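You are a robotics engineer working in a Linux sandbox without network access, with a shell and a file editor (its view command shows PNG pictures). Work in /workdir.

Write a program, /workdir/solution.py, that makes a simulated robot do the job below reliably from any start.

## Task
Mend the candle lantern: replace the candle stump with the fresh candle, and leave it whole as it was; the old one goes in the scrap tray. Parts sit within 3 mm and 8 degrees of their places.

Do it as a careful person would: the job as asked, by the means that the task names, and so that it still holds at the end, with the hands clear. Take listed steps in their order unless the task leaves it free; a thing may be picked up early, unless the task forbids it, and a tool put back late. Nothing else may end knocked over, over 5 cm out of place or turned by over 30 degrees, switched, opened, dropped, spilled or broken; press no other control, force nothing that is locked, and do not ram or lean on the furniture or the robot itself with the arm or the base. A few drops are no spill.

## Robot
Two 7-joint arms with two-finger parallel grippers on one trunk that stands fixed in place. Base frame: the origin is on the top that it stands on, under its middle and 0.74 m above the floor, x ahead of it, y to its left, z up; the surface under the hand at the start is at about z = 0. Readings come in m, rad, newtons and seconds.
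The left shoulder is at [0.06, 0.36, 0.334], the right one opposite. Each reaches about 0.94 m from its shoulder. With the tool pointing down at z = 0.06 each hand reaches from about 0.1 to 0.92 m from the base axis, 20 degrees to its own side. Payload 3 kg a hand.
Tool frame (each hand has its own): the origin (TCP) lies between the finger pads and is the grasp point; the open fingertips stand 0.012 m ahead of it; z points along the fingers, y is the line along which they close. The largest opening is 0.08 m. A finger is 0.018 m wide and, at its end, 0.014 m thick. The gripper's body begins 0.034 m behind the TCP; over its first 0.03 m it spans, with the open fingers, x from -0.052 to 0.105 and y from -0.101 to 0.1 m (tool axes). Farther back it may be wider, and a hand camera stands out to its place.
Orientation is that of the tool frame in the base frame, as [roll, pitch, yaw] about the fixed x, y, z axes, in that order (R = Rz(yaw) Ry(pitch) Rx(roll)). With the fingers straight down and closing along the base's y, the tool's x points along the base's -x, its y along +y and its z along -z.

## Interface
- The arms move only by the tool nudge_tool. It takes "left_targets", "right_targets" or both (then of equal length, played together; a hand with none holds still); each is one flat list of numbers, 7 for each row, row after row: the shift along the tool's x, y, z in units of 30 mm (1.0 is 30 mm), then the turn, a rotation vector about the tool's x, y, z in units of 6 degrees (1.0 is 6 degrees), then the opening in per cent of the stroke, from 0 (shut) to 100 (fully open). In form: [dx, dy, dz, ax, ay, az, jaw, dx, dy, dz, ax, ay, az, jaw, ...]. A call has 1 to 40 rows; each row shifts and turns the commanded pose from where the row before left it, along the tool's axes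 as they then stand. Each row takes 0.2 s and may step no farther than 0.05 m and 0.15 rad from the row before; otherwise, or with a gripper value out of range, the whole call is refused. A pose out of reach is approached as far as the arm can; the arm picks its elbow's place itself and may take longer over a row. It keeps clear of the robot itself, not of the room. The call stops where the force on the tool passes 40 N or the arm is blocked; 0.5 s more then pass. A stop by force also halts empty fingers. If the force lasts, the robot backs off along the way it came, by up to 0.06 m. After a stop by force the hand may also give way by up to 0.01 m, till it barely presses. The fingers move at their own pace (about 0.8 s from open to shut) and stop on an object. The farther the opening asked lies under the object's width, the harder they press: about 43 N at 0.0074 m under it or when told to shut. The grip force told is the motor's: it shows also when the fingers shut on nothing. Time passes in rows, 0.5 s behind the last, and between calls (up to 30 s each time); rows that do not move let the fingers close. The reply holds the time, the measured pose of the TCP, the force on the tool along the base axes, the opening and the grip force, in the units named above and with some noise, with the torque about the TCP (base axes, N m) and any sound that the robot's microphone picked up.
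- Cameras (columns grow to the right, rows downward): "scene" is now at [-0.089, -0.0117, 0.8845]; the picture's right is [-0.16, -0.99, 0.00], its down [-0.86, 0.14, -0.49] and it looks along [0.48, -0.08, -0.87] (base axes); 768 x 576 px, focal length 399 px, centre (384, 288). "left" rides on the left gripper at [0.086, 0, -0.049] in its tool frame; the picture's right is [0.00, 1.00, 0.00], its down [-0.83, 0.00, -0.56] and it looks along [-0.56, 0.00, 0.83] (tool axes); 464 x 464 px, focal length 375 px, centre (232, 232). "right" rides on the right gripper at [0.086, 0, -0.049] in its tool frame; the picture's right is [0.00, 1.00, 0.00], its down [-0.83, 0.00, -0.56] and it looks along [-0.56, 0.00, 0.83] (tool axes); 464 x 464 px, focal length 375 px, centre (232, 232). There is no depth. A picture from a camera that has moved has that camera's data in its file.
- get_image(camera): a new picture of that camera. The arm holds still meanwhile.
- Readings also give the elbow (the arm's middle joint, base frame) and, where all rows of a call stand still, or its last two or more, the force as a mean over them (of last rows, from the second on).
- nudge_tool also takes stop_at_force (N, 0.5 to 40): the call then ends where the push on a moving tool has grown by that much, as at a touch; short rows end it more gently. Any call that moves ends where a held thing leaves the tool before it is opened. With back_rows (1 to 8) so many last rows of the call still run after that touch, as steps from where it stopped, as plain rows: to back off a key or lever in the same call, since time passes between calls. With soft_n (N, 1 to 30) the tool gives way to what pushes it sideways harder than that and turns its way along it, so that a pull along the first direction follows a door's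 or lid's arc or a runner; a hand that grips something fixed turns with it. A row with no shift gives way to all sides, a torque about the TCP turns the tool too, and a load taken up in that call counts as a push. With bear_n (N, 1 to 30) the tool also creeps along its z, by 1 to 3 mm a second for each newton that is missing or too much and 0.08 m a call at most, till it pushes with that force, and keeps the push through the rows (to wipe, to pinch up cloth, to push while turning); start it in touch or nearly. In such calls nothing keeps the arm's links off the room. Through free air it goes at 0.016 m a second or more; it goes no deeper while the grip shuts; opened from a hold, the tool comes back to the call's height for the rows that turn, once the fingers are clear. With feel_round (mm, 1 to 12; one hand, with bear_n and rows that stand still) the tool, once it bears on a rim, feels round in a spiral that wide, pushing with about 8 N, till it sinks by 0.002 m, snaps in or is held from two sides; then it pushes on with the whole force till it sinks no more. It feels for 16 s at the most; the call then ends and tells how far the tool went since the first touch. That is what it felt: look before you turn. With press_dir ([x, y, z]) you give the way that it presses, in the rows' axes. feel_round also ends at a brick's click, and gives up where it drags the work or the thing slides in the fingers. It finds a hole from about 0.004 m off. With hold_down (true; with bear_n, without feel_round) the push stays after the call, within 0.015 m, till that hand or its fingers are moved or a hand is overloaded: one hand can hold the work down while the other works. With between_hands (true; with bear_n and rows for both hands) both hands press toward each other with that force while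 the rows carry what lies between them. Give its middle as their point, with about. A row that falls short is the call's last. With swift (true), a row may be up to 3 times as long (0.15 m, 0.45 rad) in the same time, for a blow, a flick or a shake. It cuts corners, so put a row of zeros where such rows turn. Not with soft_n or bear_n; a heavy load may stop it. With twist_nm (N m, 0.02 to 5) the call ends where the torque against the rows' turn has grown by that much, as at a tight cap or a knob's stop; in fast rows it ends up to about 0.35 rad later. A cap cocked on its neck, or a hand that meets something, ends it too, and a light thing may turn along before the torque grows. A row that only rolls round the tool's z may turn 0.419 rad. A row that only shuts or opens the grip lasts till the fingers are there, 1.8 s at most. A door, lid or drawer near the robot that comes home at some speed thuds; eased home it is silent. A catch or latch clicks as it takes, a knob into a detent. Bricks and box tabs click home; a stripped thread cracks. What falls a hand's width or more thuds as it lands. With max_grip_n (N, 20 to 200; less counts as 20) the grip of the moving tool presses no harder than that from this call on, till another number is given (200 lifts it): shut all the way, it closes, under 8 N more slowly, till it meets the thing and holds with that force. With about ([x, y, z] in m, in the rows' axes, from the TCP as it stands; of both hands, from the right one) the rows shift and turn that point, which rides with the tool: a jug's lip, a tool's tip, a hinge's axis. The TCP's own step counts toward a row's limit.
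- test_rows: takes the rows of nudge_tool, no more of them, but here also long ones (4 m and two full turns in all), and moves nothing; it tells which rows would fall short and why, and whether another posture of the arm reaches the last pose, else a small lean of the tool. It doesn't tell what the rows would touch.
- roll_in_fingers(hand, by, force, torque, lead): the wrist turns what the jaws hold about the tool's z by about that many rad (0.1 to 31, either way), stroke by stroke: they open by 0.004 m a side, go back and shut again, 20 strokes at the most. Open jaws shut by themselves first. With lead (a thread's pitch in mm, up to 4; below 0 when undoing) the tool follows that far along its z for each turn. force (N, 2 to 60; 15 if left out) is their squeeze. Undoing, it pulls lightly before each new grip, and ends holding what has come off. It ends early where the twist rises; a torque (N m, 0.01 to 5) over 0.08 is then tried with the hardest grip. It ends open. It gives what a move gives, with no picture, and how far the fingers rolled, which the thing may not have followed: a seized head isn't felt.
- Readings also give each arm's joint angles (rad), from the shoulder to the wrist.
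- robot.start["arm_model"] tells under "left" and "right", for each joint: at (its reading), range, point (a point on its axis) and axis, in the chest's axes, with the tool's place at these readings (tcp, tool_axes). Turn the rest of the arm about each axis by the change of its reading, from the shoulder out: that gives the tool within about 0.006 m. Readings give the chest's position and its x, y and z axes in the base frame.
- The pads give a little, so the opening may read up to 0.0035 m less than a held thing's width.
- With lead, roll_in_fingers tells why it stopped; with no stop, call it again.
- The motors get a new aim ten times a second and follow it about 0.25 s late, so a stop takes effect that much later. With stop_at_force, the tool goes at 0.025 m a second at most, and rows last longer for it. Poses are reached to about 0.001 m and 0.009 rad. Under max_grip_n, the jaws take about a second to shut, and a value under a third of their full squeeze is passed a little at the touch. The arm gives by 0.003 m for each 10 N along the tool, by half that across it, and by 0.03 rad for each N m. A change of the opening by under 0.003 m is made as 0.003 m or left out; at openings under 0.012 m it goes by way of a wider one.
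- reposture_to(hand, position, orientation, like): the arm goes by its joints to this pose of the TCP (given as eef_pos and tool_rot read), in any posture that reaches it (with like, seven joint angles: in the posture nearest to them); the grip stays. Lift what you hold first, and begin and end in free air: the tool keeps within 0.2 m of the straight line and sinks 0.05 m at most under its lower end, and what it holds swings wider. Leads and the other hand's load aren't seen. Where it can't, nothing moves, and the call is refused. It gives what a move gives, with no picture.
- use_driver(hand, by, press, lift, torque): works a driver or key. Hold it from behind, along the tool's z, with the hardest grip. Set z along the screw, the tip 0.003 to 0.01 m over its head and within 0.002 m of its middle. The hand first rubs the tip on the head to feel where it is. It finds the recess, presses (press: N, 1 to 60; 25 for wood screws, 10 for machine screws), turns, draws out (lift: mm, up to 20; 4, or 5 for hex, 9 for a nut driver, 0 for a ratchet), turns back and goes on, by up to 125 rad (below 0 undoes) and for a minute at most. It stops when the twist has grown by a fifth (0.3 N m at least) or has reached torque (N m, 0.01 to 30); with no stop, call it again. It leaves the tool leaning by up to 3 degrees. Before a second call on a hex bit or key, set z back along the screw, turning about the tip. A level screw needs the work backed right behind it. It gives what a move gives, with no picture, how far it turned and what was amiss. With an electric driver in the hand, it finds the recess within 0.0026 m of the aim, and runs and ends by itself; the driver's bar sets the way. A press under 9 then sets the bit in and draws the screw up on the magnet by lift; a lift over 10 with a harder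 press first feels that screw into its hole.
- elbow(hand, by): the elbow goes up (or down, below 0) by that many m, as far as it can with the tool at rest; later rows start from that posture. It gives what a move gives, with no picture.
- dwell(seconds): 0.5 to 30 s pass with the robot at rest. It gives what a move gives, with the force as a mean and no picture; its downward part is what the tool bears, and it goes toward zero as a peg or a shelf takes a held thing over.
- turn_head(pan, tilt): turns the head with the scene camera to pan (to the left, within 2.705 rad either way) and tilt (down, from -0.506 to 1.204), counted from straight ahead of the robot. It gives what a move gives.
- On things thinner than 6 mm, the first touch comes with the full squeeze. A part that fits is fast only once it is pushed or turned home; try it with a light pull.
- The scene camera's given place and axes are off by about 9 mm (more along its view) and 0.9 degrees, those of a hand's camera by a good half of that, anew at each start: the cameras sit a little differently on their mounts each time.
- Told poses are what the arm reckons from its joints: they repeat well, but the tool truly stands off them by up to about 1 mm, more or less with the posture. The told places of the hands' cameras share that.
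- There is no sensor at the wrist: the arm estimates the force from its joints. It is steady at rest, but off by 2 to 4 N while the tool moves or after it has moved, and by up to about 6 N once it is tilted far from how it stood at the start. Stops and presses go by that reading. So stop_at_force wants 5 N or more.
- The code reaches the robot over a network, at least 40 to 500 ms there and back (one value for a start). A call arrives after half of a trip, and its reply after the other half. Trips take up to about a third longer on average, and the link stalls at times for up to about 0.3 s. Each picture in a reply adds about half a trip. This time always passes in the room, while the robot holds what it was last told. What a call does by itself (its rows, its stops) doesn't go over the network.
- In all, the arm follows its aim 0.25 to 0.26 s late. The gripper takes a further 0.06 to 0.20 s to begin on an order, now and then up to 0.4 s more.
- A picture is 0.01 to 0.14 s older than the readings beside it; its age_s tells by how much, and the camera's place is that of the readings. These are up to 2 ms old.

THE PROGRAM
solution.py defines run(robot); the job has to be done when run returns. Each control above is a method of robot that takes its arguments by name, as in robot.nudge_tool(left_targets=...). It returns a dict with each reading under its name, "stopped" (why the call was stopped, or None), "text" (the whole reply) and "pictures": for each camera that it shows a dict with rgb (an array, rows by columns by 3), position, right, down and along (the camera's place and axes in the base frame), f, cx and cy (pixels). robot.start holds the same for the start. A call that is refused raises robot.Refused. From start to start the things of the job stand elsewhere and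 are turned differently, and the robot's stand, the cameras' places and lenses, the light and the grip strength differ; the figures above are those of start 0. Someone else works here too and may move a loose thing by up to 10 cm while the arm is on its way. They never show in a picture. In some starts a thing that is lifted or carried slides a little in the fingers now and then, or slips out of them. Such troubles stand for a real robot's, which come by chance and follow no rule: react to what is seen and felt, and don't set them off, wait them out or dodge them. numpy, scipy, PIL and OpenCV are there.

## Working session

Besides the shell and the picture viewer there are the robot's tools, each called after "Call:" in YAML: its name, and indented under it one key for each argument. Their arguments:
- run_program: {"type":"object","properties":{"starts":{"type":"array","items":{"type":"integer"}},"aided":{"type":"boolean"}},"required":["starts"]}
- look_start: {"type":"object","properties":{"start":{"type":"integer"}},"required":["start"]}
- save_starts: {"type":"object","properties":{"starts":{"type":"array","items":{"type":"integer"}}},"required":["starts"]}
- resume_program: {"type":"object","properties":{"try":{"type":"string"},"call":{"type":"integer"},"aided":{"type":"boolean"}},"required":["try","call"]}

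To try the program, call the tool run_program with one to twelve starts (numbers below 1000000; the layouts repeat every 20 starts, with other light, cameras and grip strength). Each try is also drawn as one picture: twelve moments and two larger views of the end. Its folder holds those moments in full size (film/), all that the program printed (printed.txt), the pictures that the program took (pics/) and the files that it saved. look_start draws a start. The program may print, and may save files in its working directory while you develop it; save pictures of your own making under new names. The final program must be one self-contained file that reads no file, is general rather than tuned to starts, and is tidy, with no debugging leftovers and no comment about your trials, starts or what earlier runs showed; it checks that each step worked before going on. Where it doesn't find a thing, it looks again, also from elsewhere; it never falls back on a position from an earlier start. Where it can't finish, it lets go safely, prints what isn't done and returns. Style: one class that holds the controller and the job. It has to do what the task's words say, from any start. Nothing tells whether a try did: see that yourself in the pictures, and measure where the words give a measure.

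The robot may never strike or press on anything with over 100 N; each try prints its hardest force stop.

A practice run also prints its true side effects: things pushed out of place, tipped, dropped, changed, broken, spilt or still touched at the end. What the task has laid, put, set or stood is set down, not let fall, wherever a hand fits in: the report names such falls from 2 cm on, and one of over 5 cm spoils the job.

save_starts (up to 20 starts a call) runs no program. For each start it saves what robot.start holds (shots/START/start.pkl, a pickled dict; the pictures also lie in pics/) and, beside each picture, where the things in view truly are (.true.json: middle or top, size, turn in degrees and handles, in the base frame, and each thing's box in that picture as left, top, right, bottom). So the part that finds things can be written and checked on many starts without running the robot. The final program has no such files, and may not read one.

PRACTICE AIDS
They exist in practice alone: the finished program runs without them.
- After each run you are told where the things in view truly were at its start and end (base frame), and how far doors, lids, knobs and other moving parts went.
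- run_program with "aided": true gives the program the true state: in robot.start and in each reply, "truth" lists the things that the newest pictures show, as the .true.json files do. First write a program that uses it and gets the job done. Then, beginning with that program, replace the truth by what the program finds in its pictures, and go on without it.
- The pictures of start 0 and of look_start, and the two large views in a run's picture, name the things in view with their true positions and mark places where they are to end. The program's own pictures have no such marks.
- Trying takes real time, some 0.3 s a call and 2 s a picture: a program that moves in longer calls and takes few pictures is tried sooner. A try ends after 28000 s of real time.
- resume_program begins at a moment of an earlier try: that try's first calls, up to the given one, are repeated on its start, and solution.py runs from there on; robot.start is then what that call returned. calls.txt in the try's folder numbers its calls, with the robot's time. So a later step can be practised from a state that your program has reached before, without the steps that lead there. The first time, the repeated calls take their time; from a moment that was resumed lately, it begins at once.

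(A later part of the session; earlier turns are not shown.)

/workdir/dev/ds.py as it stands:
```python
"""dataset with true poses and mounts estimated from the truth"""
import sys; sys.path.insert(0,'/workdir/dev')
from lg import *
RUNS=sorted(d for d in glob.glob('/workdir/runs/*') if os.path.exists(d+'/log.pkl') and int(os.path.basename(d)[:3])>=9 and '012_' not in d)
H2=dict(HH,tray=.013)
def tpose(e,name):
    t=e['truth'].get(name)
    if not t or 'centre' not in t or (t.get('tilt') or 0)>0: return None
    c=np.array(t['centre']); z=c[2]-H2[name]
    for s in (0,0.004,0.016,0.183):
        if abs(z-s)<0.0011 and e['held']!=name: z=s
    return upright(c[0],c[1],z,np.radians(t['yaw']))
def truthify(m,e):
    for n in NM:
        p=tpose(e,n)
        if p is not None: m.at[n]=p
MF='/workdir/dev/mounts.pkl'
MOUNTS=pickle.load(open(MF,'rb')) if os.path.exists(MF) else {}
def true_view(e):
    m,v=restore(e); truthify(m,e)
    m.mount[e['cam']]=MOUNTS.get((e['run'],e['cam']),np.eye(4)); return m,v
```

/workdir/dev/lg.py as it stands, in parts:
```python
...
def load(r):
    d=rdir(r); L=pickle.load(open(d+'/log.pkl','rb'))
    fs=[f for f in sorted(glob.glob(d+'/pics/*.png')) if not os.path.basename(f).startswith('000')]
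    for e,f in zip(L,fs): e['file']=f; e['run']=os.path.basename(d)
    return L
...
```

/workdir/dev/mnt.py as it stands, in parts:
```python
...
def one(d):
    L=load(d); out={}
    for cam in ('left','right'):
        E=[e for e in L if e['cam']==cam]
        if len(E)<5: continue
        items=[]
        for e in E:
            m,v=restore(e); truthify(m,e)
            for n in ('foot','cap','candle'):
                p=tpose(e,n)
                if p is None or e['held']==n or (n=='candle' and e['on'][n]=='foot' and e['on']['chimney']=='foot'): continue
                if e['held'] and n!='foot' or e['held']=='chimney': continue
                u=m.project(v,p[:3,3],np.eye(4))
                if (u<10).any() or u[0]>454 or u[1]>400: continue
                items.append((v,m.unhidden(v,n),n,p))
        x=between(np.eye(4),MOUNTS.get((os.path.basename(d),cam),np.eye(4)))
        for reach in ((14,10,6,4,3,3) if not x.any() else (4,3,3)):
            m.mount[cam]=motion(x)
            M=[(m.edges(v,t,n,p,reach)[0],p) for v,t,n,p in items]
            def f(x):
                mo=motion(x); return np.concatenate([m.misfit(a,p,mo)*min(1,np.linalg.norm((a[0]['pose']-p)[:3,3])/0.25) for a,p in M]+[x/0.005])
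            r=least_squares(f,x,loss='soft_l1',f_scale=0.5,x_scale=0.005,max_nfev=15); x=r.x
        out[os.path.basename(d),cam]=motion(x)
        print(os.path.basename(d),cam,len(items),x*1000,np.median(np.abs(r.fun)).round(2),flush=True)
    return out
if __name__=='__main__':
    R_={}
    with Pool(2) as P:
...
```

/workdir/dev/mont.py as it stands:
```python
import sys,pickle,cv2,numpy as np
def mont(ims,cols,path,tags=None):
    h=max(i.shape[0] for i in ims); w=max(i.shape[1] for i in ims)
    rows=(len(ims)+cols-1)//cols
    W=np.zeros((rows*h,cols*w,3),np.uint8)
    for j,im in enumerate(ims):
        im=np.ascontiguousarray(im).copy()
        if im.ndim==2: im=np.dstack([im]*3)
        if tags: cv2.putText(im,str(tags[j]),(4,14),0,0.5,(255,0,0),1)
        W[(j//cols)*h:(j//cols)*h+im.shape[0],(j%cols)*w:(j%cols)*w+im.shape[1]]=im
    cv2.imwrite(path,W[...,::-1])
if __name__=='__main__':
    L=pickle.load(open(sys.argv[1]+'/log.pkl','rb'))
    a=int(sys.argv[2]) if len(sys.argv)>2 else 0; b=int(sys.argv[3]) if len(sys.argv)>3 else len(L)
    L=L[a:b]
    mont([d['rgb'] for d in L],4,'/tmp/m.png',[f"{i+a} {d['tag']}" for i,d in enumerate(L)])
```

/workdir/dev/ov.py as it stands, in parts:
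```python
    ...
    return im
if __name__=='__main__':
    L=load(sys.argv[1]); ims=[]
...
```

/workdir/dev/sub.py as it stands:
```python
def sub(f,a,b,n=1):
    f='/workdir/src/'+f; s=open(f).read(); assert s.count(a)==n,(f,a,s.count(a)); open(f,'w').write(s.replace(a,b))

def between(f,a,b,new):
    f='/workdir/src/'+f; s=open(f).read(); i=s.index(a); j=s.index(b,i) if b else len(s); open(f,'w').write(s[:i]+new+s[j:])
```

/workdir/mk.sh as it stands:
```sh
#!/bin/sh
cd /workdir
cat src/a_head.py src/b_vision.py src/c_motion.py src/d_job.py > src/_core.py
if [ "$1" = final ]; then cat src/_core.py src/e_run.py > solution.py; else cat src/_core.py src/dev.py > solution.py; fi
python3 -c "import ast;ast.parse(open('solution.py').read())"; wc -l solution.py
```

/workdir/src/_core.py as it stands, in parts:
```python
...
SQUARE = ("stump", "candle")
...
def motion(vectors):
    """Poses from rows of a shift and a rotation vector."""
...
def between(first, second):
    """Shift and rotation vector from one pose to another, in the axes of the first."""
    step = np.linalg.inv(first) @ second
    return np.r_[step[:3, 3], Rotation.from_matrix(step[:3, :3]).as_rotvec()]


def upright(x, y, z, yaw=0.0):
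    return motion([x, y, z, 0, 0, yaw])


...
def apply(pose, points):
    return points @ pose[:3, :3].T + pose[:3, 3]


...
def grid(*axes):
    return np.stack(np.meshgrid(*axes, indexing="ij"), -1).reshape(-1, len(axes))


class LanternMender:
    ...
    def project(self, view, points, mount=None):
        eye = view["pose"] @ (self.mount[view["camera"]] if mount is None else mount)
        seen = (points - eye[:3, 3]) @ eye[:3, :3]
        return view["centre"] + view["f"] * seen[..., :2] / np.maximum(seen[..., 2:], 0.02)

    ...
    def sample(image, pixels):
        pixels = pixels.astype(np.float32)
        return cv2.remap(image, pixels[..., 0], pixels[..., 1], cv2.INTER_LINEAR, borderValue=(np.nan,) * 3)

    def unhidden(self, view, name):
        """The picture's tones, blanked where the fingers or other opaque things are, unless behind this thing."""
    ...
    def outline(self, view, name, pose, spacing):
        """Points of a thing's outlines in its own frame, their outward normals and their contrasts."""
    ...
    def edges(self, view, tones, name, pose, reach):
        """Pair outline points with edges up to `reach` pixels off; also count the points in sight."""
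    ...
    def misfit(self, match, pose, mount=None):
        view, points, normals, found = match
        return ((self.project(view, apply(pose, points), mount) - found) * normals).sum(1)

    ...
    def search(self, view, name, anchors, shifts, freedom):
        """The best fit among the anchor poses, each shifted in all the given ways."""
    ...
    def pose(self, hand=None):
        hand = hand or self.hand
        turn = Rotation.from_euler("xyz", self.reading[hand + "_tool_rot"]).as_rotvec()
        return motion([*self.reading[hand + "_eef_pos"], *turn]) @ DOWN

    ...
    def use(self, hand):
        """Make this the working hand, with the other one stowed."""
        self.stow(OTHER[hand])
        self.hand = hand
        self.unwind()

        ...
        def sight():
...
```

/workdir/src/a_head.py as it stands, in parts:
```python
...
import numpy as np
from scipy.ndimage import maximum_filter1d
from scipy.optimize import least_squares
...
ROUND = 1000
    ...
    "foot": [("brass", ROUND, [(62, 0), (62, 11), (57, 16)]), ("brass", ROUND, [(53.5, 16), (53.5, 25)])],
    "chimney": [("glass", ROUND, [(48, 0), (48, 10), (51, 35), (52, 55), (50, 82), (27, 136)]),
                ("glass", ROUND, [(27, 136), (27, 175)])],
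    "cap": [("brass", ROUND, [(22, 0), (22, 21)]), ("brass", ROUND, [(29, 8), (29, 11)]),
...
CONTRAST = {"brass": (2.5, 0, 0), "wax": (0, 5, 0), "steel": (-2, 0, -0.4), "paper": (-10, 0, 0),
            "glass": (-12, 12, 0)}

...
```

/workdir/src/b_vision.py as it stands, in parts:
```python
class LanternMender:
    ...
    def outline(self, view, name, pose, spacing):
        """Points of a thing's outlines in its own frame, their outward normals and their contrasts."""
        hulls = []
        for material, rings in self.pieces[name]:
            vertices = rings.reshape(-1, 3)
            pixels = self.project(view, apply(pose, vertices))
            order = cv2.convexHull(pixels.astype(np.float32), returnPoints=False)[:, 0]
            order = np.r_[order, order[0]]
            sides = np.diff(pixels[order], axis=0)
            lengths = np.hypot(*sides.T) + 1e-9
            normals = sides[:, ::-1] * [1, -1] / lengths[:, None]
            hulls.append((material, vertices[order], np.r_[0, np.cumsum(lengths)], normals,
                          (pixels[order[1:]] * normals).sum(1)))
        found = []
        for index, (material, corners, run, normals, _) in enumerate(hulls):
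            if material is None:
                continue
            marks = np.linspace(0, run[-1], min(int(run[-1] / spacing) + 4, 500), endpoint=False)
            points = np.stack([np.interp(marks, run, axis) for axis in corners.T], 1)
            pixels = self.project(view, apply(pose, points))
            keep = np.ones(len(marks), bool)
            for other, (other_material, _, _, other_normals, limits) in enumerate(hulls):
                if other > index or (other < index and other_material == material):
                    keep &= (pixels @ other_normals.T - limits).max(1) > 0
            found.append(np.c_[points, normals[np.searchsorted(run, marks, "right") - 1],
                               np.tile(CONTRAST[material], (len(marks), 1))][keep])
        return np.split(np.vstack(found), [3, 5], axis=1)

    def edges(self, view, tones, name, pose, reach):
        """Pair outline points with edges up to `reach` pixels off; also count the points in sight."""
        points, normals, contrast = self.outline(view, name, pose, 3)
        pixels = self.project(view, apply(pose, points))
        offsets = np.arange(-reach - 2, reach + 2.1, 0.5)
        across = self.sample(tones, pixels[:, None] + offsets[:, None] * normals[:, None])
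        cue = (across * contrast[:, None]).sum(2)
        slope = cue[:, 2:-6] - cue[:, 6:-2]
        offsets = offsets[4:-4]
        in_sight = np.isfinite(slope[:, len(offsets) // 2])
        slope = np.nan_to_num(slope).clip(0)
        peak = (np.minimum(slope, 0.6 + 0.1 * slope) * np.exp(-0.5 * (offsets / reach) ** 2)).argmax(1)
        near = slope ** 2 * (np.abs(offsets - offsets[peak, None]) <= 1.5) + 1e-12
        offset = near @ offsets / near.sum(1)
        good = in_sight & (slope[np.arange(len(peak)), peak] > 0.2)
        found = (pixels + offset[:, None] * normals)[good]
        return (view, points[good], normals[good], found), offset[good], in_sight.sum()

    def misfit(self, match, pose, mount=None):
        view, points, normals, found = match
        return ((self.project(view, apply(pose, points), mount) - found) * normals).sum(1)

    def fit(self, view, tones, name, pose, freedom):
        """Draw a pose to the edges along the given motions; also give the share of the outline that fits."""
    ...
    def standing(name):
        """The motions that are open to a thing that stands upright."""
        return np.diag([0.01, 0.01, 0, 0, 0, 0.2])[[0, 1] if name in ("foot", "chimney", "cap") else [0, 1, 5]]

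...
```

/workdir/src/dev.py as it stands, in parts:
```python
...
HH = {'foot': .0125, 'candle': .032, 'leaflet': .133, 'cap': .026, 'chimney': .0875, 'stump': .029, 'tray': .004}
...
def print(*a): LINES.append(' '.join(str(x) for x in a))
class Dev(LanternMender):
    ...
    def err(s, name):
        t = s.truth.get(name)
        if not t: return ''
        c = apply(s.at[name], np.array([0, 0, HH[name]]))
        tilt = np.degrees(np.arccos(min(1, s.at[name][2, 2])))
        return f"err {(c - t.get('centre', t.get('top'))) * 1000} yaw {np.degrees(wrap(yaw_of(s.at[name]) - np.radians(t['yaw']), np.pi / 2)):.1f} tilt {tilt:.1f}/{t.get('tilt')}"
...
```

View /tmp/m.png

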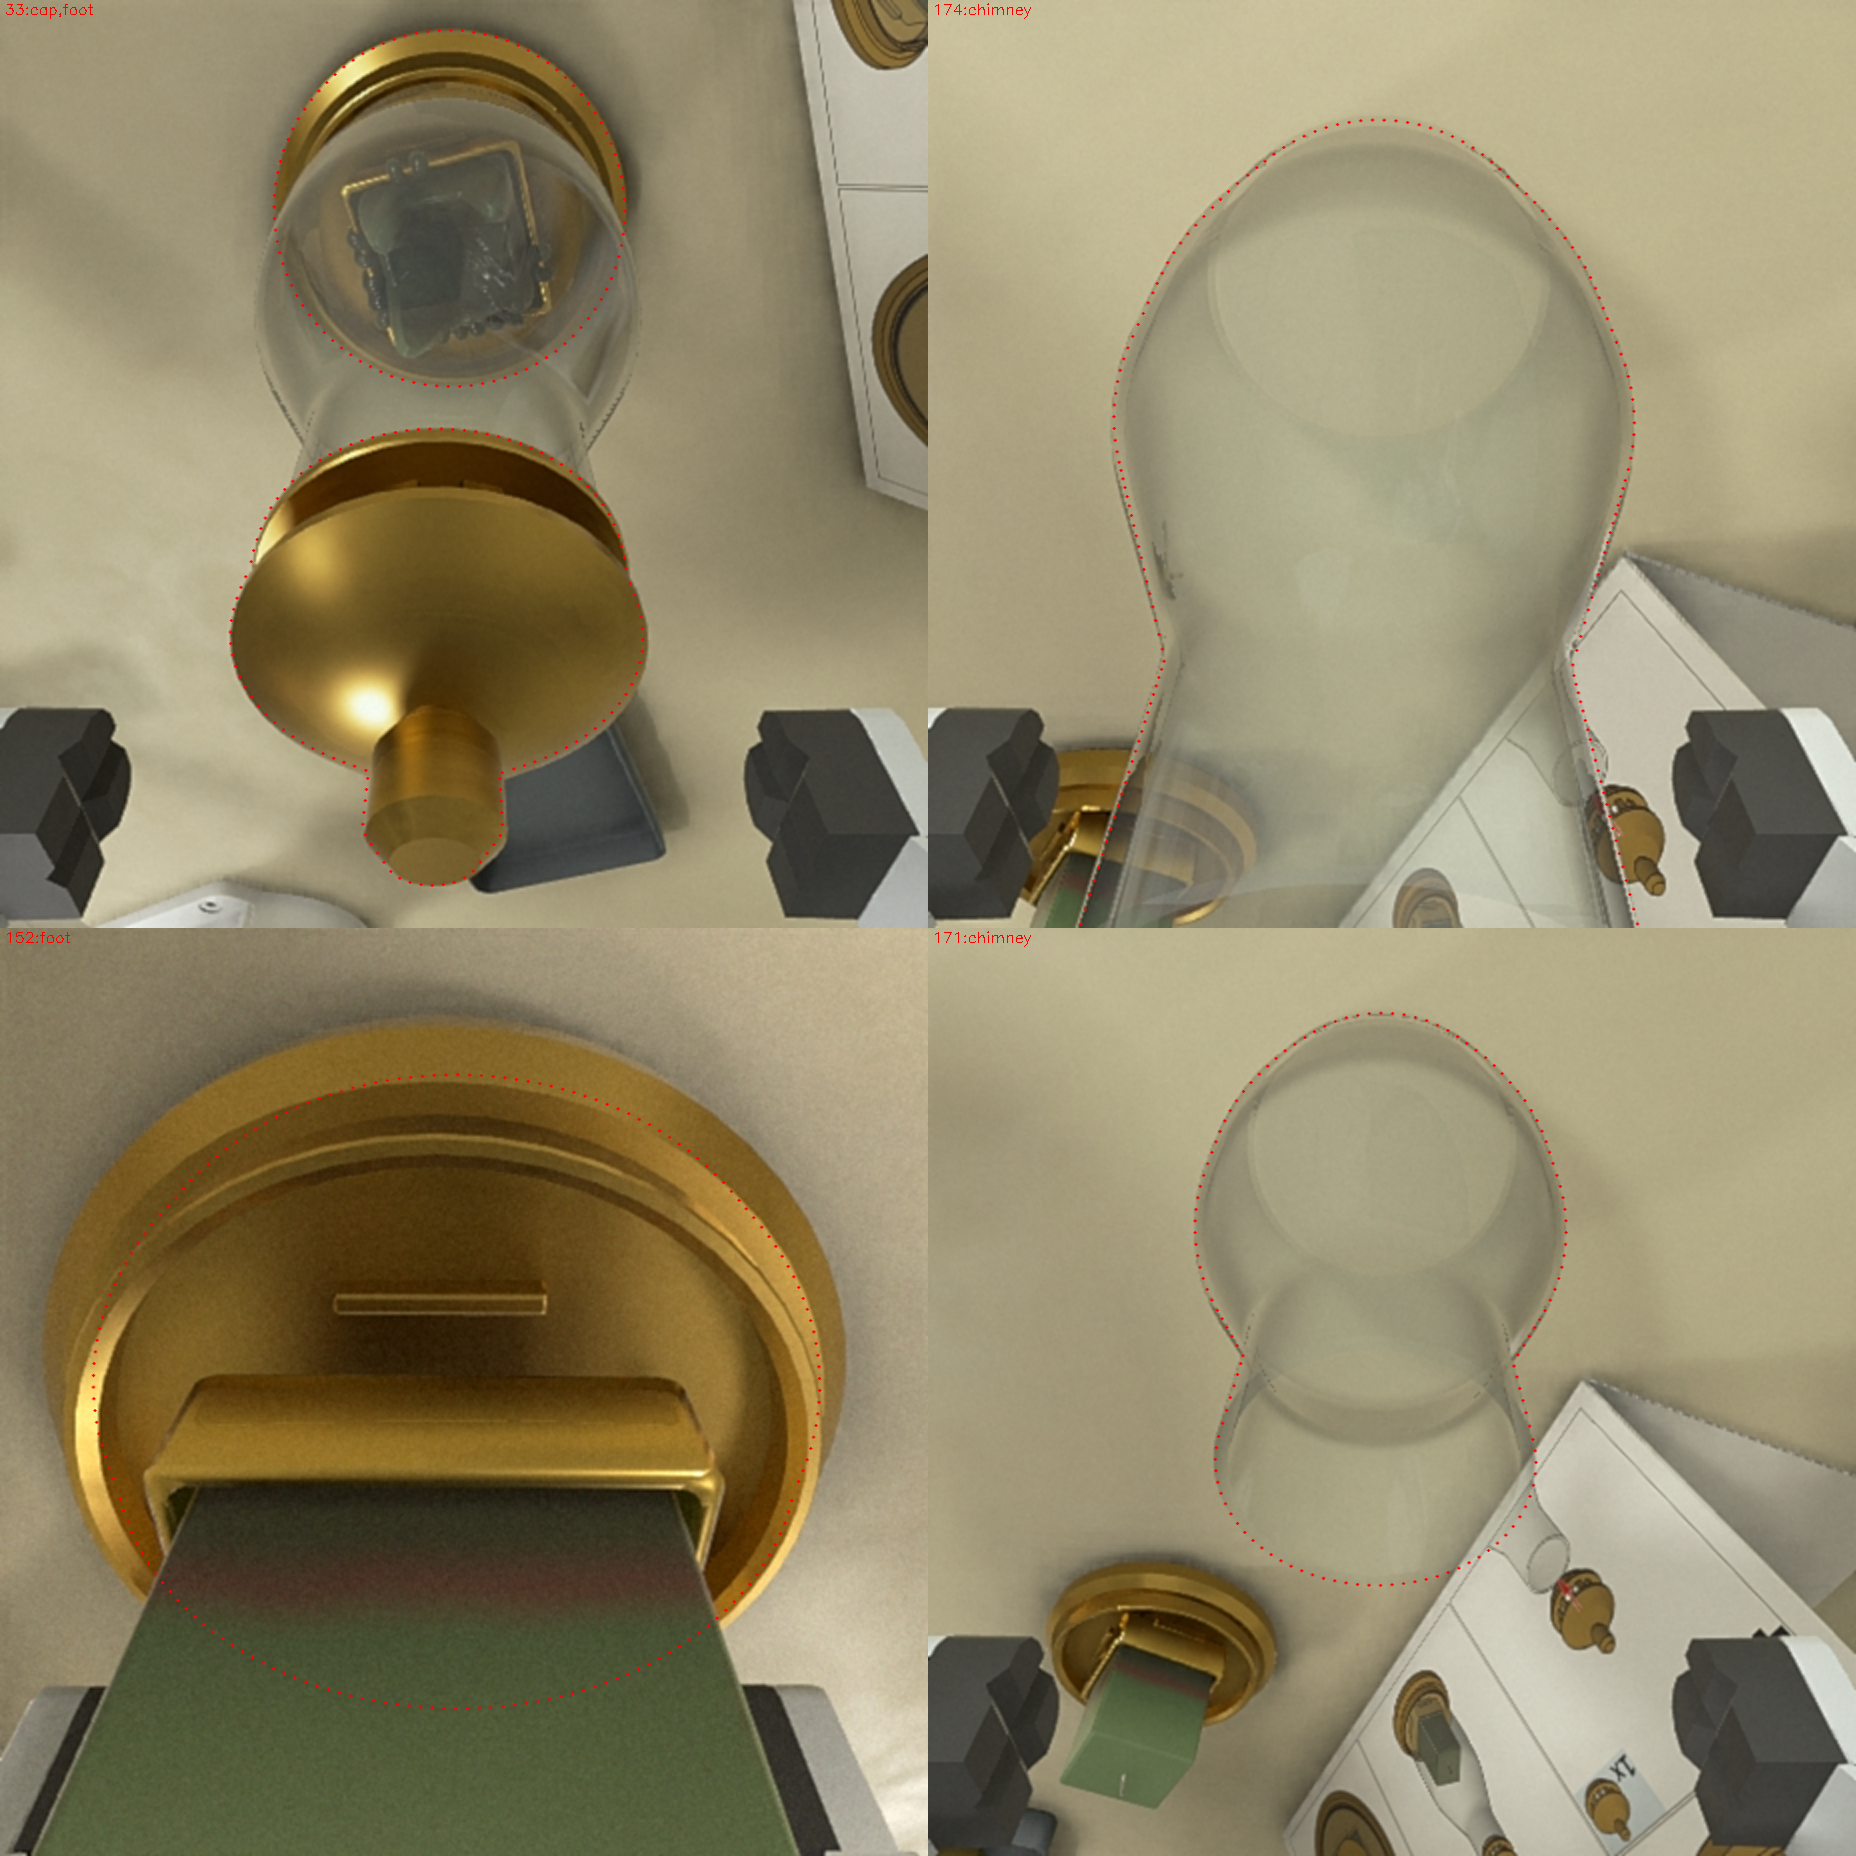

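```bash
cd /workdir; python3 - <<'E'
import re
s=open('dev/mnt.py').read()
s=s.replace("""        x=between(np.eye(4),MOUNTS.get((os.path.basename(d),cam),np.eye(4)))
        for reach in ((14,10,6,4,3,3) if not x.any() else (4,3,3)):""","""        x=between(np.eye(4),MOUNTS.get((os.path.basename(d),cam),np.eye(4)))
        if not x.any() or os.environ.get('FRESH'):
            m.mount[cam]=np.eye(4); M=[]
            for v,t,n,p in items[:30]:
                if np.linalg.norm((v['pose']-p)[:3,3])<0.15: continue
                st=np.arange(-8,9)*0.003
                loose=np.diag([0.01,0.01,0.01,0,0,0.2])[[0,1,2,5] if n in SQUARE else [0,1,2]]
                m.unhidden=lambda *a,t=t:t
                q,sh=m.search(v,n,[upright(0,0,z)@p for z in (-0.012,0,0.012)],grid(st,st,[0]),loose); del m.unhidden
                if sh>0.45: M.append((m.edges(v,t,n,q,3)[0],p))
            x=least_squares(lambda x:np.concatenate([m.misfit(a,p,motion(x)) for a,p in M]+[x/0.005]),np.zeros(6),loss='soft_l1',x_scale=0.005).x
        for reach in (5,4,3):""")
open('dev/mnt.py','w').write(s)
E
export OMP_NUM_THREADS=1 OPENBLAS_NUM_THREADS=1; time FRESH=1 python3 dev/mnt.py | sort -t_ -k2
```

```text
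009_start0 left 14 [ 4.56 -5.46 -9.09 -4.23  3.17  4.93] 0.42
011_start0 left 27 [ 3.86 -5.56 -8.85 -5.4   5.87  2.89] 0.54
010_start0 left 36 [ 4.74 -5.44 -8.78 -4.7   1.77  6.39] 0.54
009_start0 right 34 [ 7.34 -4.12 -2.17  1.71  1.57 17.23] 0.63
011_start0 right 48 [ 7.27 -3.87 -1.85  2.76  1.45 20.7 ] 0.58
010_start1 left 23 [ 1.91 -6.14  4.03 -2.84 -5.09 -4.68] 0.57
011_start1 left 31 [ 1.45 -5.75  4.72 -2.01 -3.92 -5.06] 0.46
011_start10 left 51 [ -4.35  -0.66   6.86   4.35   2.53 -14.05] 0.84
013_start11 left 33 [ -1.55  -6.57  -7.33 -16.64  -8.33  -6.17] 0.41
013_start12 right 41 [  0.34  -5.48  -8.97 -10.91   0.6   -2.15] 0.6
013_start13 left 13 [ 1.48  6.16 -3.97 -5.86  4.12  0.65] 0.79
013_start13 right 37 [ 2.36 -1.    1.81 -6.73  0.04  2.82] 0.64
013_start14 left 48 [-1.38  4.18  3.56 -7.29  8.03  3.71] 0.54
013_start15 left 31 [-2.51 -0.48 10.8  -5.45 -2.02  1.69] 0.45
013_start16 right 47 [ 0.25  2.21 -0.4  -0.23  3.09  9.53] 0.84
013_start17 left 57 [  3.58 -10.27  -1.85  -4.76  -9.45   4.13] 0.6
013_start18 right 30 [ 0.99 -2.13 -2.57 -3.91  1.36  2.15] 0.41
013_start19 left 19 [-1.    0.95 -3.09 -3.65  0.2   1.78] 0.72
013_start19 right 38 [ 0.38 -2.54 -4.53  1.56 10.27  6.49] 0.64
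010_start2 left 28 [ 2.46  1.13  2.9   0.27  8.16 -6.38] 0.48
011_start2 left 47 [ 2.35  1.23  2.85  0.28  9.12 -6.81] 0.6
011_start2 right 13 [ 2.16  1.24 15.28 -3.06  5.    5.06] 0.97
010_start2 right 39 [ 1.78  1.31 16.98 -1.69  6.56 -4.39] 0.69
013_start25 left 34 [  3.48  -0.09   3.11   4.1    2.42 -15.85] 0.49
011_start3 left 7 [ 1.63  1.23 -9.88  3.36 -2.38 -9.94] 0.58
011_start3 right 63 [-0.42 -9.8   0.87  1.99  1.74 10.21] 0.73
010_start3 right 88 [-0.96 -9.77  0.71  1.71  3.57  6.66] 0.8
009_start4 left 51 [  2.21  -1.03   2.92  -1.04  -5.4  -10.62] 0.69
013_start45 left 32 [-1.76 -2.63  1.59  8.12  3.95 -4.7 ] 0.59
013_start5 left 30 [ 1.17  0.94 -0.36 -3.49 -0.98  8.25] 0.46
011_start5 left 44 [ 0.97  0.85 -0.23 -3.51  0.19  6.52] 0.51
010_start5 left 47 [ 0.75  0.62 -0.41 -4.54  1.81  5.61] 0.75
011_start5 right 24 [ 0.33 -2.02 -1.27 -5.64 -9.99  2.09] 0.92
010_start5 right 29 [-0.37 -1.46 -1.26 -3.1  -6.24 -3.91] 0.77
011_start6 left 34 [  4.32  -4.69 -10.71   4.96   0.34   0.59] 0.56
010_start6 left 44 [  3.65  -4.96 -11.6    2.18   1.99   0.18] 0.65
011_start7 left 33 [  0.91  -1.04  -6.05 -12.27   1.91  -2.46] 0.47
011_start8 right 50 [-3.43  0.08 -6.05 -3.78  1.85  3.02] 0.65
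011_start9 left 35 [  1.78  -1.19   0.33  -9.24   5.52 -14.89] 0.47
real	0m31.955s
user	1m0.664s
sys	0m1.466s
```

```bash
cd /workdir; cat > dev/prof2.py <<'E'
import sys; sys.path.insert(0,'/workdir/dev')
from ds import *
import matplotlib; matplotlib.use('Agg'); import matplotlib.pyplot as plt
off=np.arange(-12,12.1,0.5)
fig,ax=plt.subplots(3,4,figsize=(16,10))
for d in RUNS:
    L=load(d)
    for e in L:
        if e['cam']=='scene' or e['on']['chimney']!='table': continue
        p=tpose(e,'chimney')
        if p is None or p[2,3]!=0: continue
        m,v=true_view(e)
        u=m.project(v,p[:3,3])
        if (u<30).any() or u[0]>434 or u[1]>300: continue
        dist=np.linalg.norm((v['pose']-p)[:3,3])
        t=m.unhidden(v,'chimney')
        pts,n,c=m.outline(v,'chimney',p,3); px=m.project(v,apply(p,pts))
        a=m.sample(t,px[:,None]+off[:,None]*n[:,None]); a=a-np.nanmean(a[:,-8:],1,keepdims=True)
        for j,sel in enumerate((pts[:,2]<0.09,pts[:,2]>0.13)):
            pr=np.nanmedian(a[sel],0)
            for k in range(3): ax[k,j*2+int(dist<0.28)].plot(off,pr[:,k],lw=.6)
for k in range(3):
    for j in range(4): ax[k,j].grid(); ax[k,j].set_title(['yellow','green','bright'][k]+' '+['body far','body near','neck far','neck near'][j]); ax[k,j].set_ylim([(-.15,.05),(-.03,.06),(-.3,.15)][k])
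plt.tight_layout(); plt.savefig('/tmp/m.png',dpi=80)
E
python3 dev/prof2.py 2>&1 | grep -v -i warn | tail -5
```

```text
Traceback (most recent call last):
  File "/workdir/dev/prof2.py", line 3, in <module>
    import matplotlib; matplotlib.use('Agg'); import matplotlib.pyplot as plt
    ^^^^^^^^^^^^^^^^^
ModuleNotFoundError: No module named 'matplotlib'
```

```bash
cd /workdir; cat > dev/plt.py <<'E'
import cv2,numpy as np
from mont import mont
class Ax:
    def __init__(s,title,xl,yl,w=380,h=260):
        s.im=np.full((h,w,3),255,np.uint8); s.xl,s.yl,s.w,s.h,s.title=xl,yl,w,h,title; s.r=np.random.RandomState(0)
        s.plot([0,0],yl,(0,0,0)); s.plot(xl,[0,0],(0,0,0))
    def px(s,x,y): return np.c_[(np.array(x)-s.xl[0])/(s.xl[1]-s.xl[0])*s.w,(s.yl[1]-np.array(y))/(s.yl[1]-s.yl[0])*s.h]
    def plot(s,x,y,col=None):
        p=s.px(x,y); p=p[np.isfinite(p).all(1)]
        if len(p): cv2.polylines(s.im,[(p*16).astype(np.int32)],False,col or tuple(int(c) for c in s.r.randint(0,220,3)),1,cv2.LINE_AA,4)
    def dots(s,x,y,col=(0,0,200)):
        for p in s.px(x,y):
            if np.isfinite(p).all(): cv2.circle(s.im,(int(p[0]),int(p[1])),1,col,-1)
def show(axs,n): mont([a.im for a in axs],n,'/tmp/m.png',[f'{a.title} x{a.xl} y{a.yl}' for a in axs])
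E
python3 - <<'E'
s=open('/workdir/dev/prof2.py').read()
s=s.replace("import matplotlib; matplotlib.use('Agg'); import matplotlib.pyplot as plt","from plt import *")
s=s.replace("fig,ax=plt.subplots(3,4,figsize=(16,10))","ax=np.array([[Ax('ygb'[k]+' '+['body far','body near','neck far','neck near'][j],(-12,12),[(-.15,.05),(-.03,.06),(-.3,.15)][k]) for j in range(4)] for k in range(3)])")
s=s[:s.index("for k in range(3):\n    for j")]+"show(ax.ravel(),4)\n"
open('/workdir/dev/prof2.py','w').write(s)
E
python3 -W ignore dev/prof2.py
```

```text
Traceback (most recent call last):
  File "/workdir/dev/prof2.py", line 21, in <module>
    for k in range(3): ax[k,j*2+int(dist<0.28)].plot(off,pr[:,k],lw=.6)
                       ~~~~~~~~~~~~~~~~~~~~~~~~~~~~~^^^^^^^^^^^^^^^^^^^
TypeError: Ax.plot() got an unexpected keyword argument 'lw'
```

View /tmp/m.png

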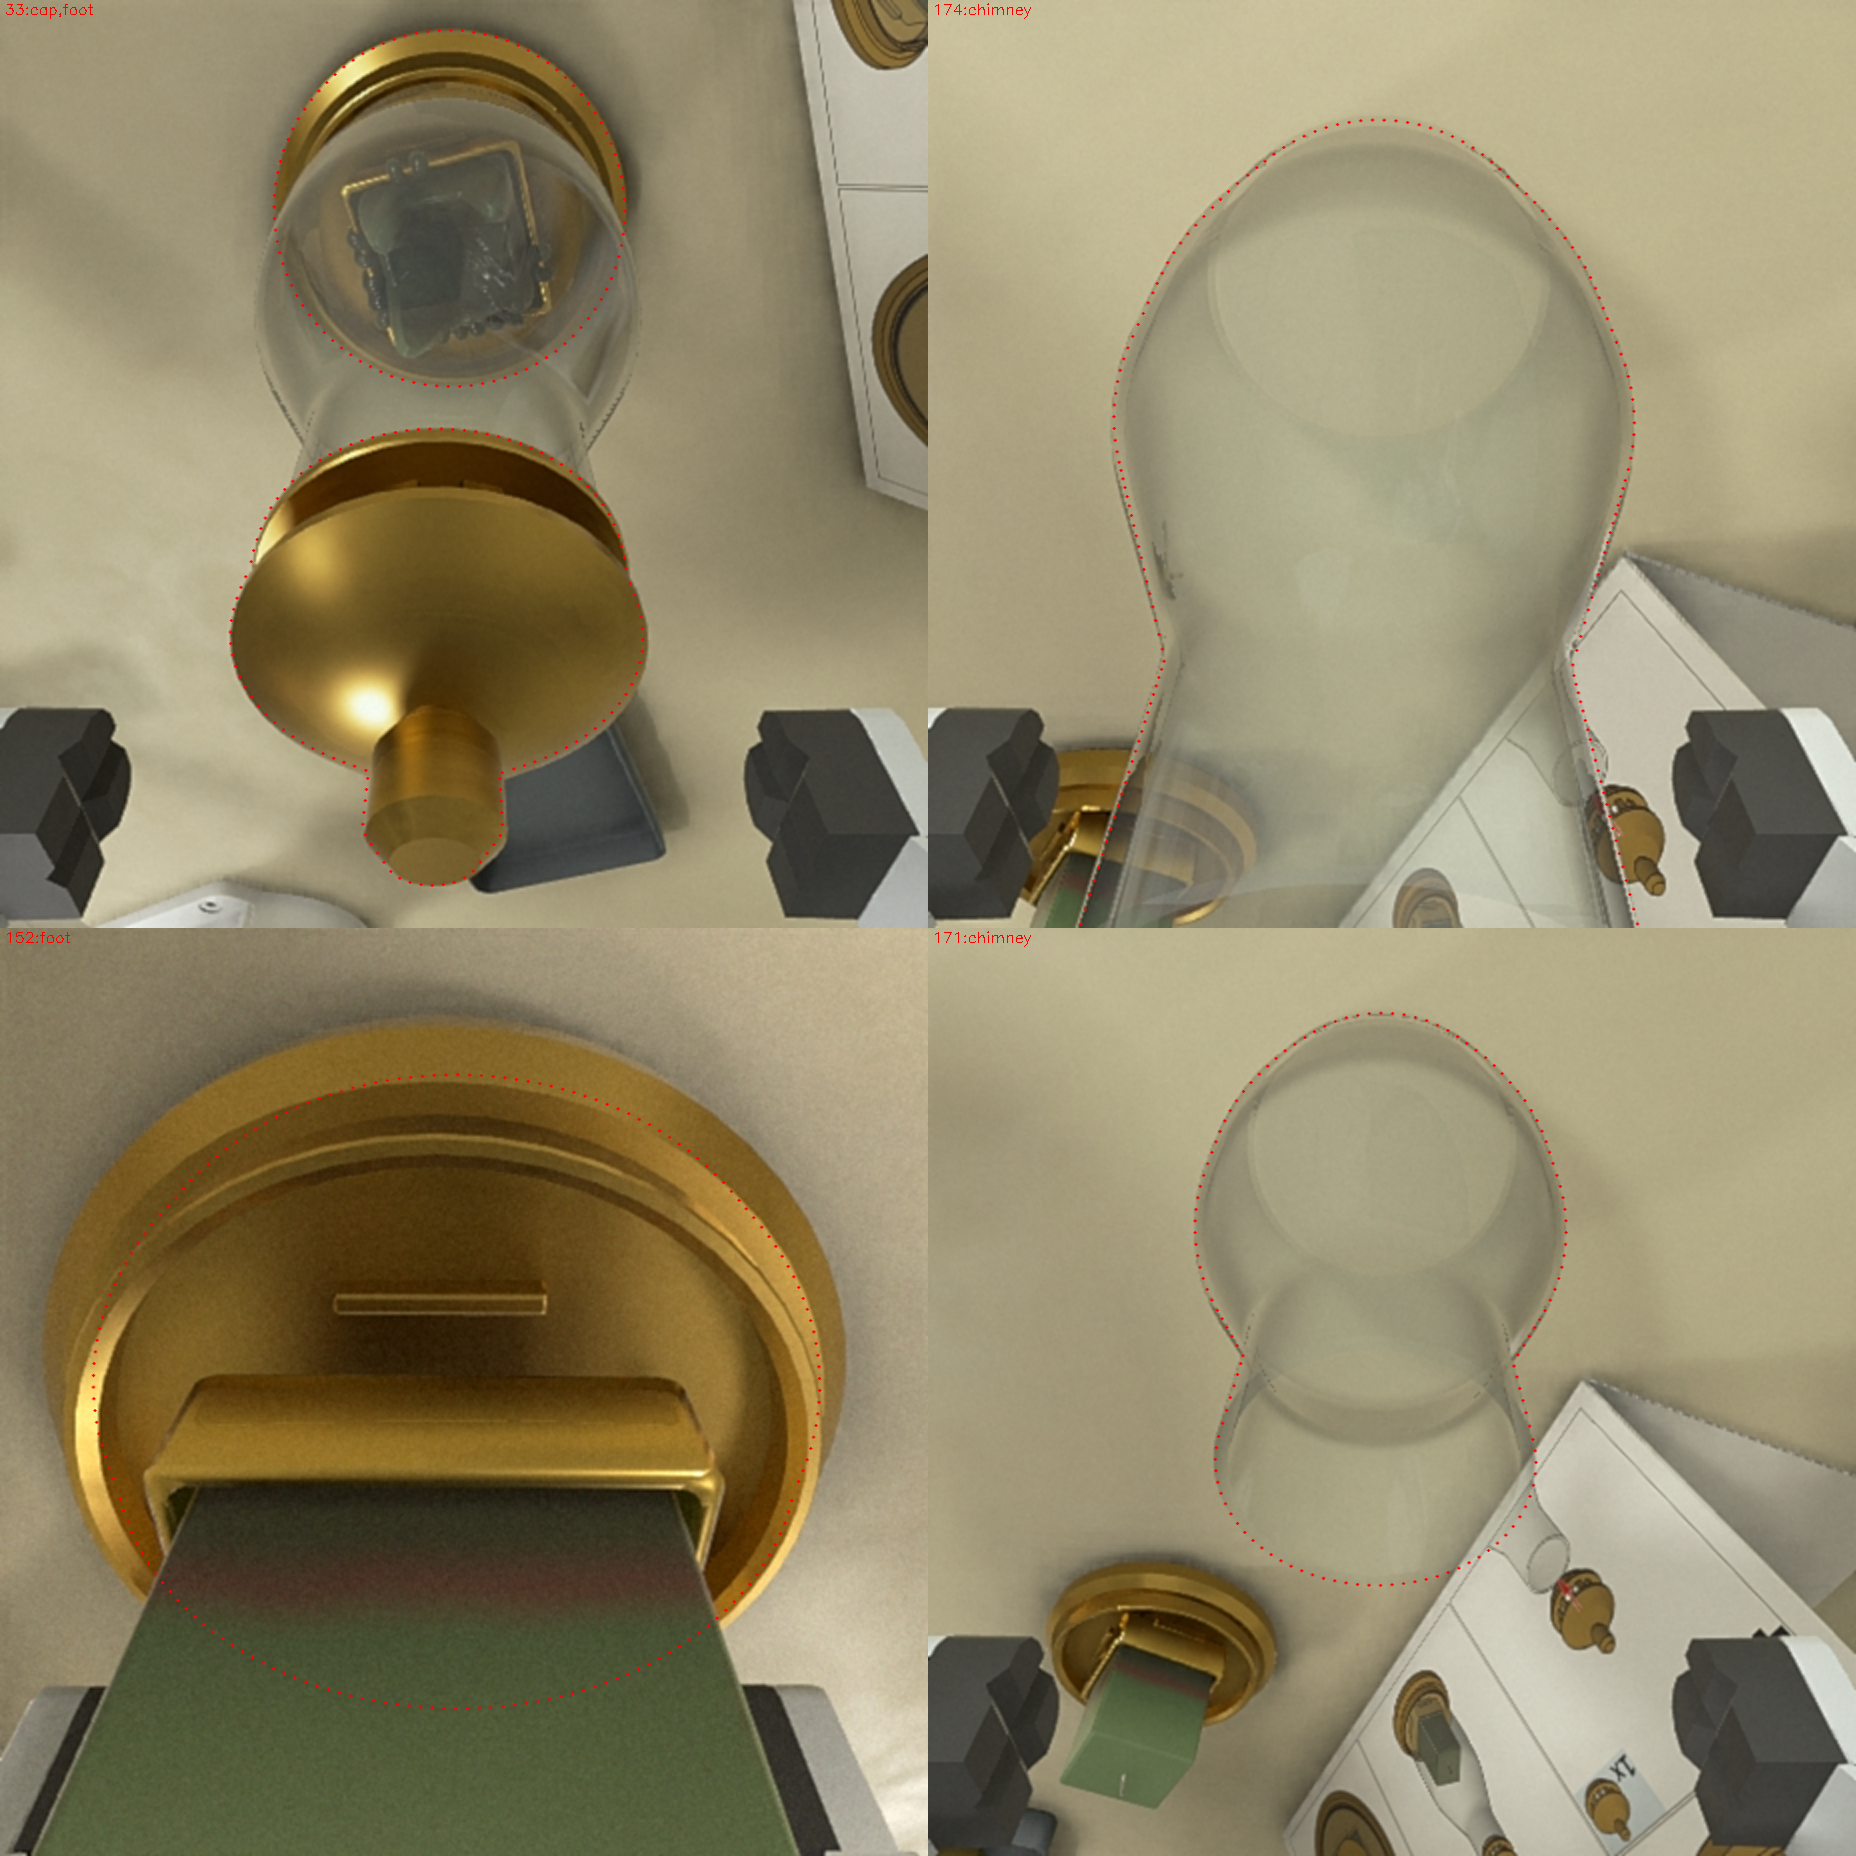

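```bash
cd /workdir; sed -i 's/,lw=.6//' dev/prof2.py; rm /tmp/m.png; python3 -W ignore dev/prof2.py
```

```text
(no output)
```

View /tmp/m.png

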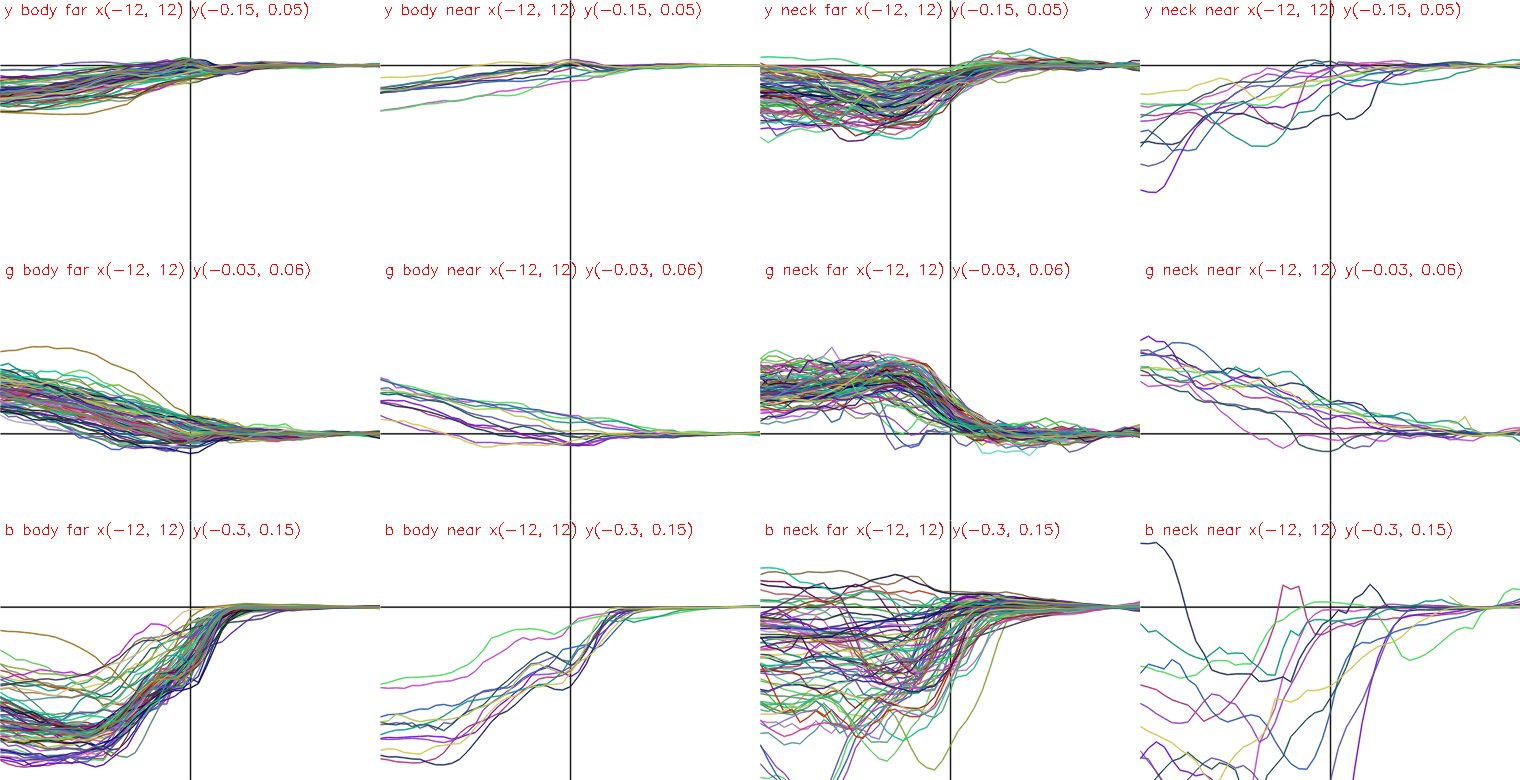

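```bash
cd /workdir; cp -r src src_bak1; python3 - <<'E'
import sys; sys.path.insert(0,'dev')
from sub import *
sub('a_head.py','''    "chimney": [("glass", ROUND, [(48, 0), (48, 10), (51, 35), (52, 55), (50, 82), (27, 136)]),
                ("glass", ROUND, [(27, 136), (27, 175)])],''','''    "chimney": [("glass", ROUND, [(48, 0), (48, 10), (51, 35), (52, 55), (50, 82), (27, 136)]),
                ("glass neck", ROUND, [(27, 136), (27, 175)])],''')
sub('a_head.py','''"glass": (-12, 12, 0)}''','''"glass": (-2, 2, -10), "glass neck": (-10, 10, -3)}''')
sub('a_head.py','import maximum_filter1d','import maximum_filter1d, uniform_filter1d')
sub('b_vision.py','(other < index and other_material == material)','(other < index and (material == "wax") == (other_material == "wax"))')
between('b_vision.py','    def edges(','    def misfit(','''    def edges(self, view, tones, name, pose, reach):
        """Pair outline points with edges up to `reach` pixels off; also count the points in sight.
        An edge counts for less if another one lies just outside it."""
        points, normals, contrast = self.outline(view, name, pose, 3)
        pixels = self.project(view, apply(pose, points))
        offsets = np.arange(-reach - 2, reach + 6.1, 0.5)
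        across = self.sample(tones, pixels[:, None] + offsets[:, None] * normals[:, None])
        cue = (across * contrast[:, None]).sum(2)
        slope, offsets = cue[:, :-4] - cue[:, 4:], offsets[2:-2]
        in_sight = np.isfinite(slope[:, offsets == 0][:, 0])
        slope = uniform_filter1d(np.nan_to_num(slope).clip(-2, 2), 3, axis=0).clip(0)
        strength = np.minimum(slope, 0.4 + 0.2 * slope)
        merit = strength[:, :-8] - 0.6 * np.maximum(strength[:, 6:-2], strength[:, 8:])
        slope, offsets = slope[:, :-8], offsets[:-8]
        peak = (merit * np.exp(-0.5 * (offsets / (1.5 * reach)) ** 2)).argmax(1)
        near = slope ** 2 * (np.abs(offsets - offsets[peak, None]) <= 1.5) + 1e-12
        offset = near @ offsets / near.sum(1)
        good = in_sight & (merit[np.arange(len(peak)), peak] > 0.15)
        found = (pixels + offset[:, None] * normals)[good]
        return (view, points[good], normals[good], found), offset[good], in_sight.sum()

''')
E
./mk.sh; cat > dev/shape.py <<'E'
"""edge offsets at the true pose (after a fit in the plane), by height of the model point"""
import sys; sys.path.insert(0,'/workdir/dev')
from ds import *
from plt import *
from multiprocessing import Pool
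NAMES=['foot','cap','candle','stump','chimney','tray']
def cases(d,names=NAMES):
    for e in load(d):
        if e['cam']=='scene' or (e['run'],e['cam']) not in MOUNTS: continue
        m=None
        for n in names:
            p=tpose(e,n)
            if p is None or e['held']==n or e['held']=='chimney': continue
            if n in SQUARE and e['on'][n]=='foot' and e['on']['chimney']=='foot': continue
            if n=='chimney' and e['on'][n]!='table': continue
            if m is None: m,v=true_view(e)
            c=apply(p,np.array([0,0,HH[n]*.5])); u=m.project(v,c)
            if (u<50).any() or u[0]>414 or u[1]>370 or np.linalg.norm(c-v['pose'][:3,3])>0.5: continue
            if e['held'] and (n!='foot' or np.linalg.norm((m.pose()-p)[:2,3])>0.02): continue
            yield e,m,v,n,p
def one(d):
    out=[]
    for e,m,v,n,p in cases(d):
        t=m.unhidden(v,n); q,sh=m.fit(v,t,n,p,m.standing(n))
        (_,pts,nr,f),off,ins=m.edges(v,t,n,q,3)
        dist=np.linalg.norm(apply(q,pts)-v['pose'][:3,3],axis=1)
        out.append((n,e['run'],e['n'],e['where'][0],e['held'],between(p,q),sh,pts,off,dist,e['on'].get(n),e['on']['chimney']))
    return out
if __name__=='__main__':
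    with Pool(2) as P: O=sum(P.map(one,RUNS),[])
    pickle.dump(O,open('/tmp/shape.pkl','wb'))
    axs=[]
    for n in NAMES:
        o=[x for x in O if x[0]==n]; err=np.array([x[5] for x in o]); sh=np.array([x[6] for x in o])
        print(n,len(o),'xy err pct50/90/99',np.percentile(np.hypot(*err[:,:2].T),[50,90,99])*1000,'yaw',np.degrees(np.percentile(np.abs(err[:,5]),[50,90,99])),'share pct1/10/50',np.percentile(sh,[1,10,50]))
        z=np.concatenate([x[7][:,2] for x in o])*1000; off=np.concatenate([x[8] for x in o]); dist=np.concatenate([x[9] for x in o])
        zs=np.round(z/2)*2; s=''
        for k in np.unique(zs):
            sel=zs==k
            if sel.sum()>len(z)*0.02:
                s+=f' z{k:.0f}:'+'/'.join(f'{np.median(off[sel&b]):.1f}' if (sel&b).sum()>30 else '-' for b in (dist<0.15,(dist>0.15)&(dist<0.28),dist>0.28))
        print('   ',s)
E
export OMP_NUM_THREADS=1 OPENBLAS_NUM_THREADS=1; time python3 -W ignore dev/shape.py
```

```text
1025 solution.py
foot 663 xy err pct50/90/99 [0.63 1.53 4.04] yaw [0. 0. 0.] share pct1/10/50 [0.37 0.52 0.62]
     z0:-0.3/-0.5/-0.1 z12:1.3/0.3/0.1 z24:-0.1/-0.6/-0.9
cap 429 xy err pct50/90/99 [0.69 1.71 2.68] yaw [0. 0. 0.] share pct1/10/50 [0.54 0.77 0.87]
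     z8:-0.6/0.1/-0.3 z12:1.3/-0.3/-0.3 z20:2.1/-0.2/-0.4 z24:0.3/0.2/-0.2 z48:0.1/-0.0/-0.2 z52:-1.5/-0.6/-0.2
candle 136 xy err pct50/90/99 [1.28 2.72 3.32] yaw [0.76 3.06 4.56] share pct1/10/50 [0.3  0.45 0.59]
     z0:0.0/-0.2/-0.5 z16:0.2/-0.5/-0.4 z64:-2.1/-2.3/-1.1
stump 127 xy err pct50/90/99 [1.76 4.18 9.97] yaw [0.77 5.72 9.81] share pct1/10/50 [0.27 0.38 0.52]
     z0:0.3/0.2/-0.2 z16:-0.6/-0.2/0.0
chimney 81 xy err pct50/90/99 [0.92 1.64 2.66] yaw [0. 0. 0.] share pct1/10/50 [0.47 0.57 0.8 ]
     z0:-/0.3/0.3 z36:-/0.3/0.2 z56:-/0.0/-0.0 z82:0.1/-0.1/-0.2 z176:0.3/0.2/0.1
tray 61 xy err pct50/90/99 [2.2  3.66 4.66] yaw [0.16 0.41 1.39] share pct1/10/50 [0.27 0.53 0.67]
     z0:-/-0.2/-0.4 z26:-0.1/-0.1/-0.2
real	0m14.540s
user	0m27.552s
sys	0m0.764s
```

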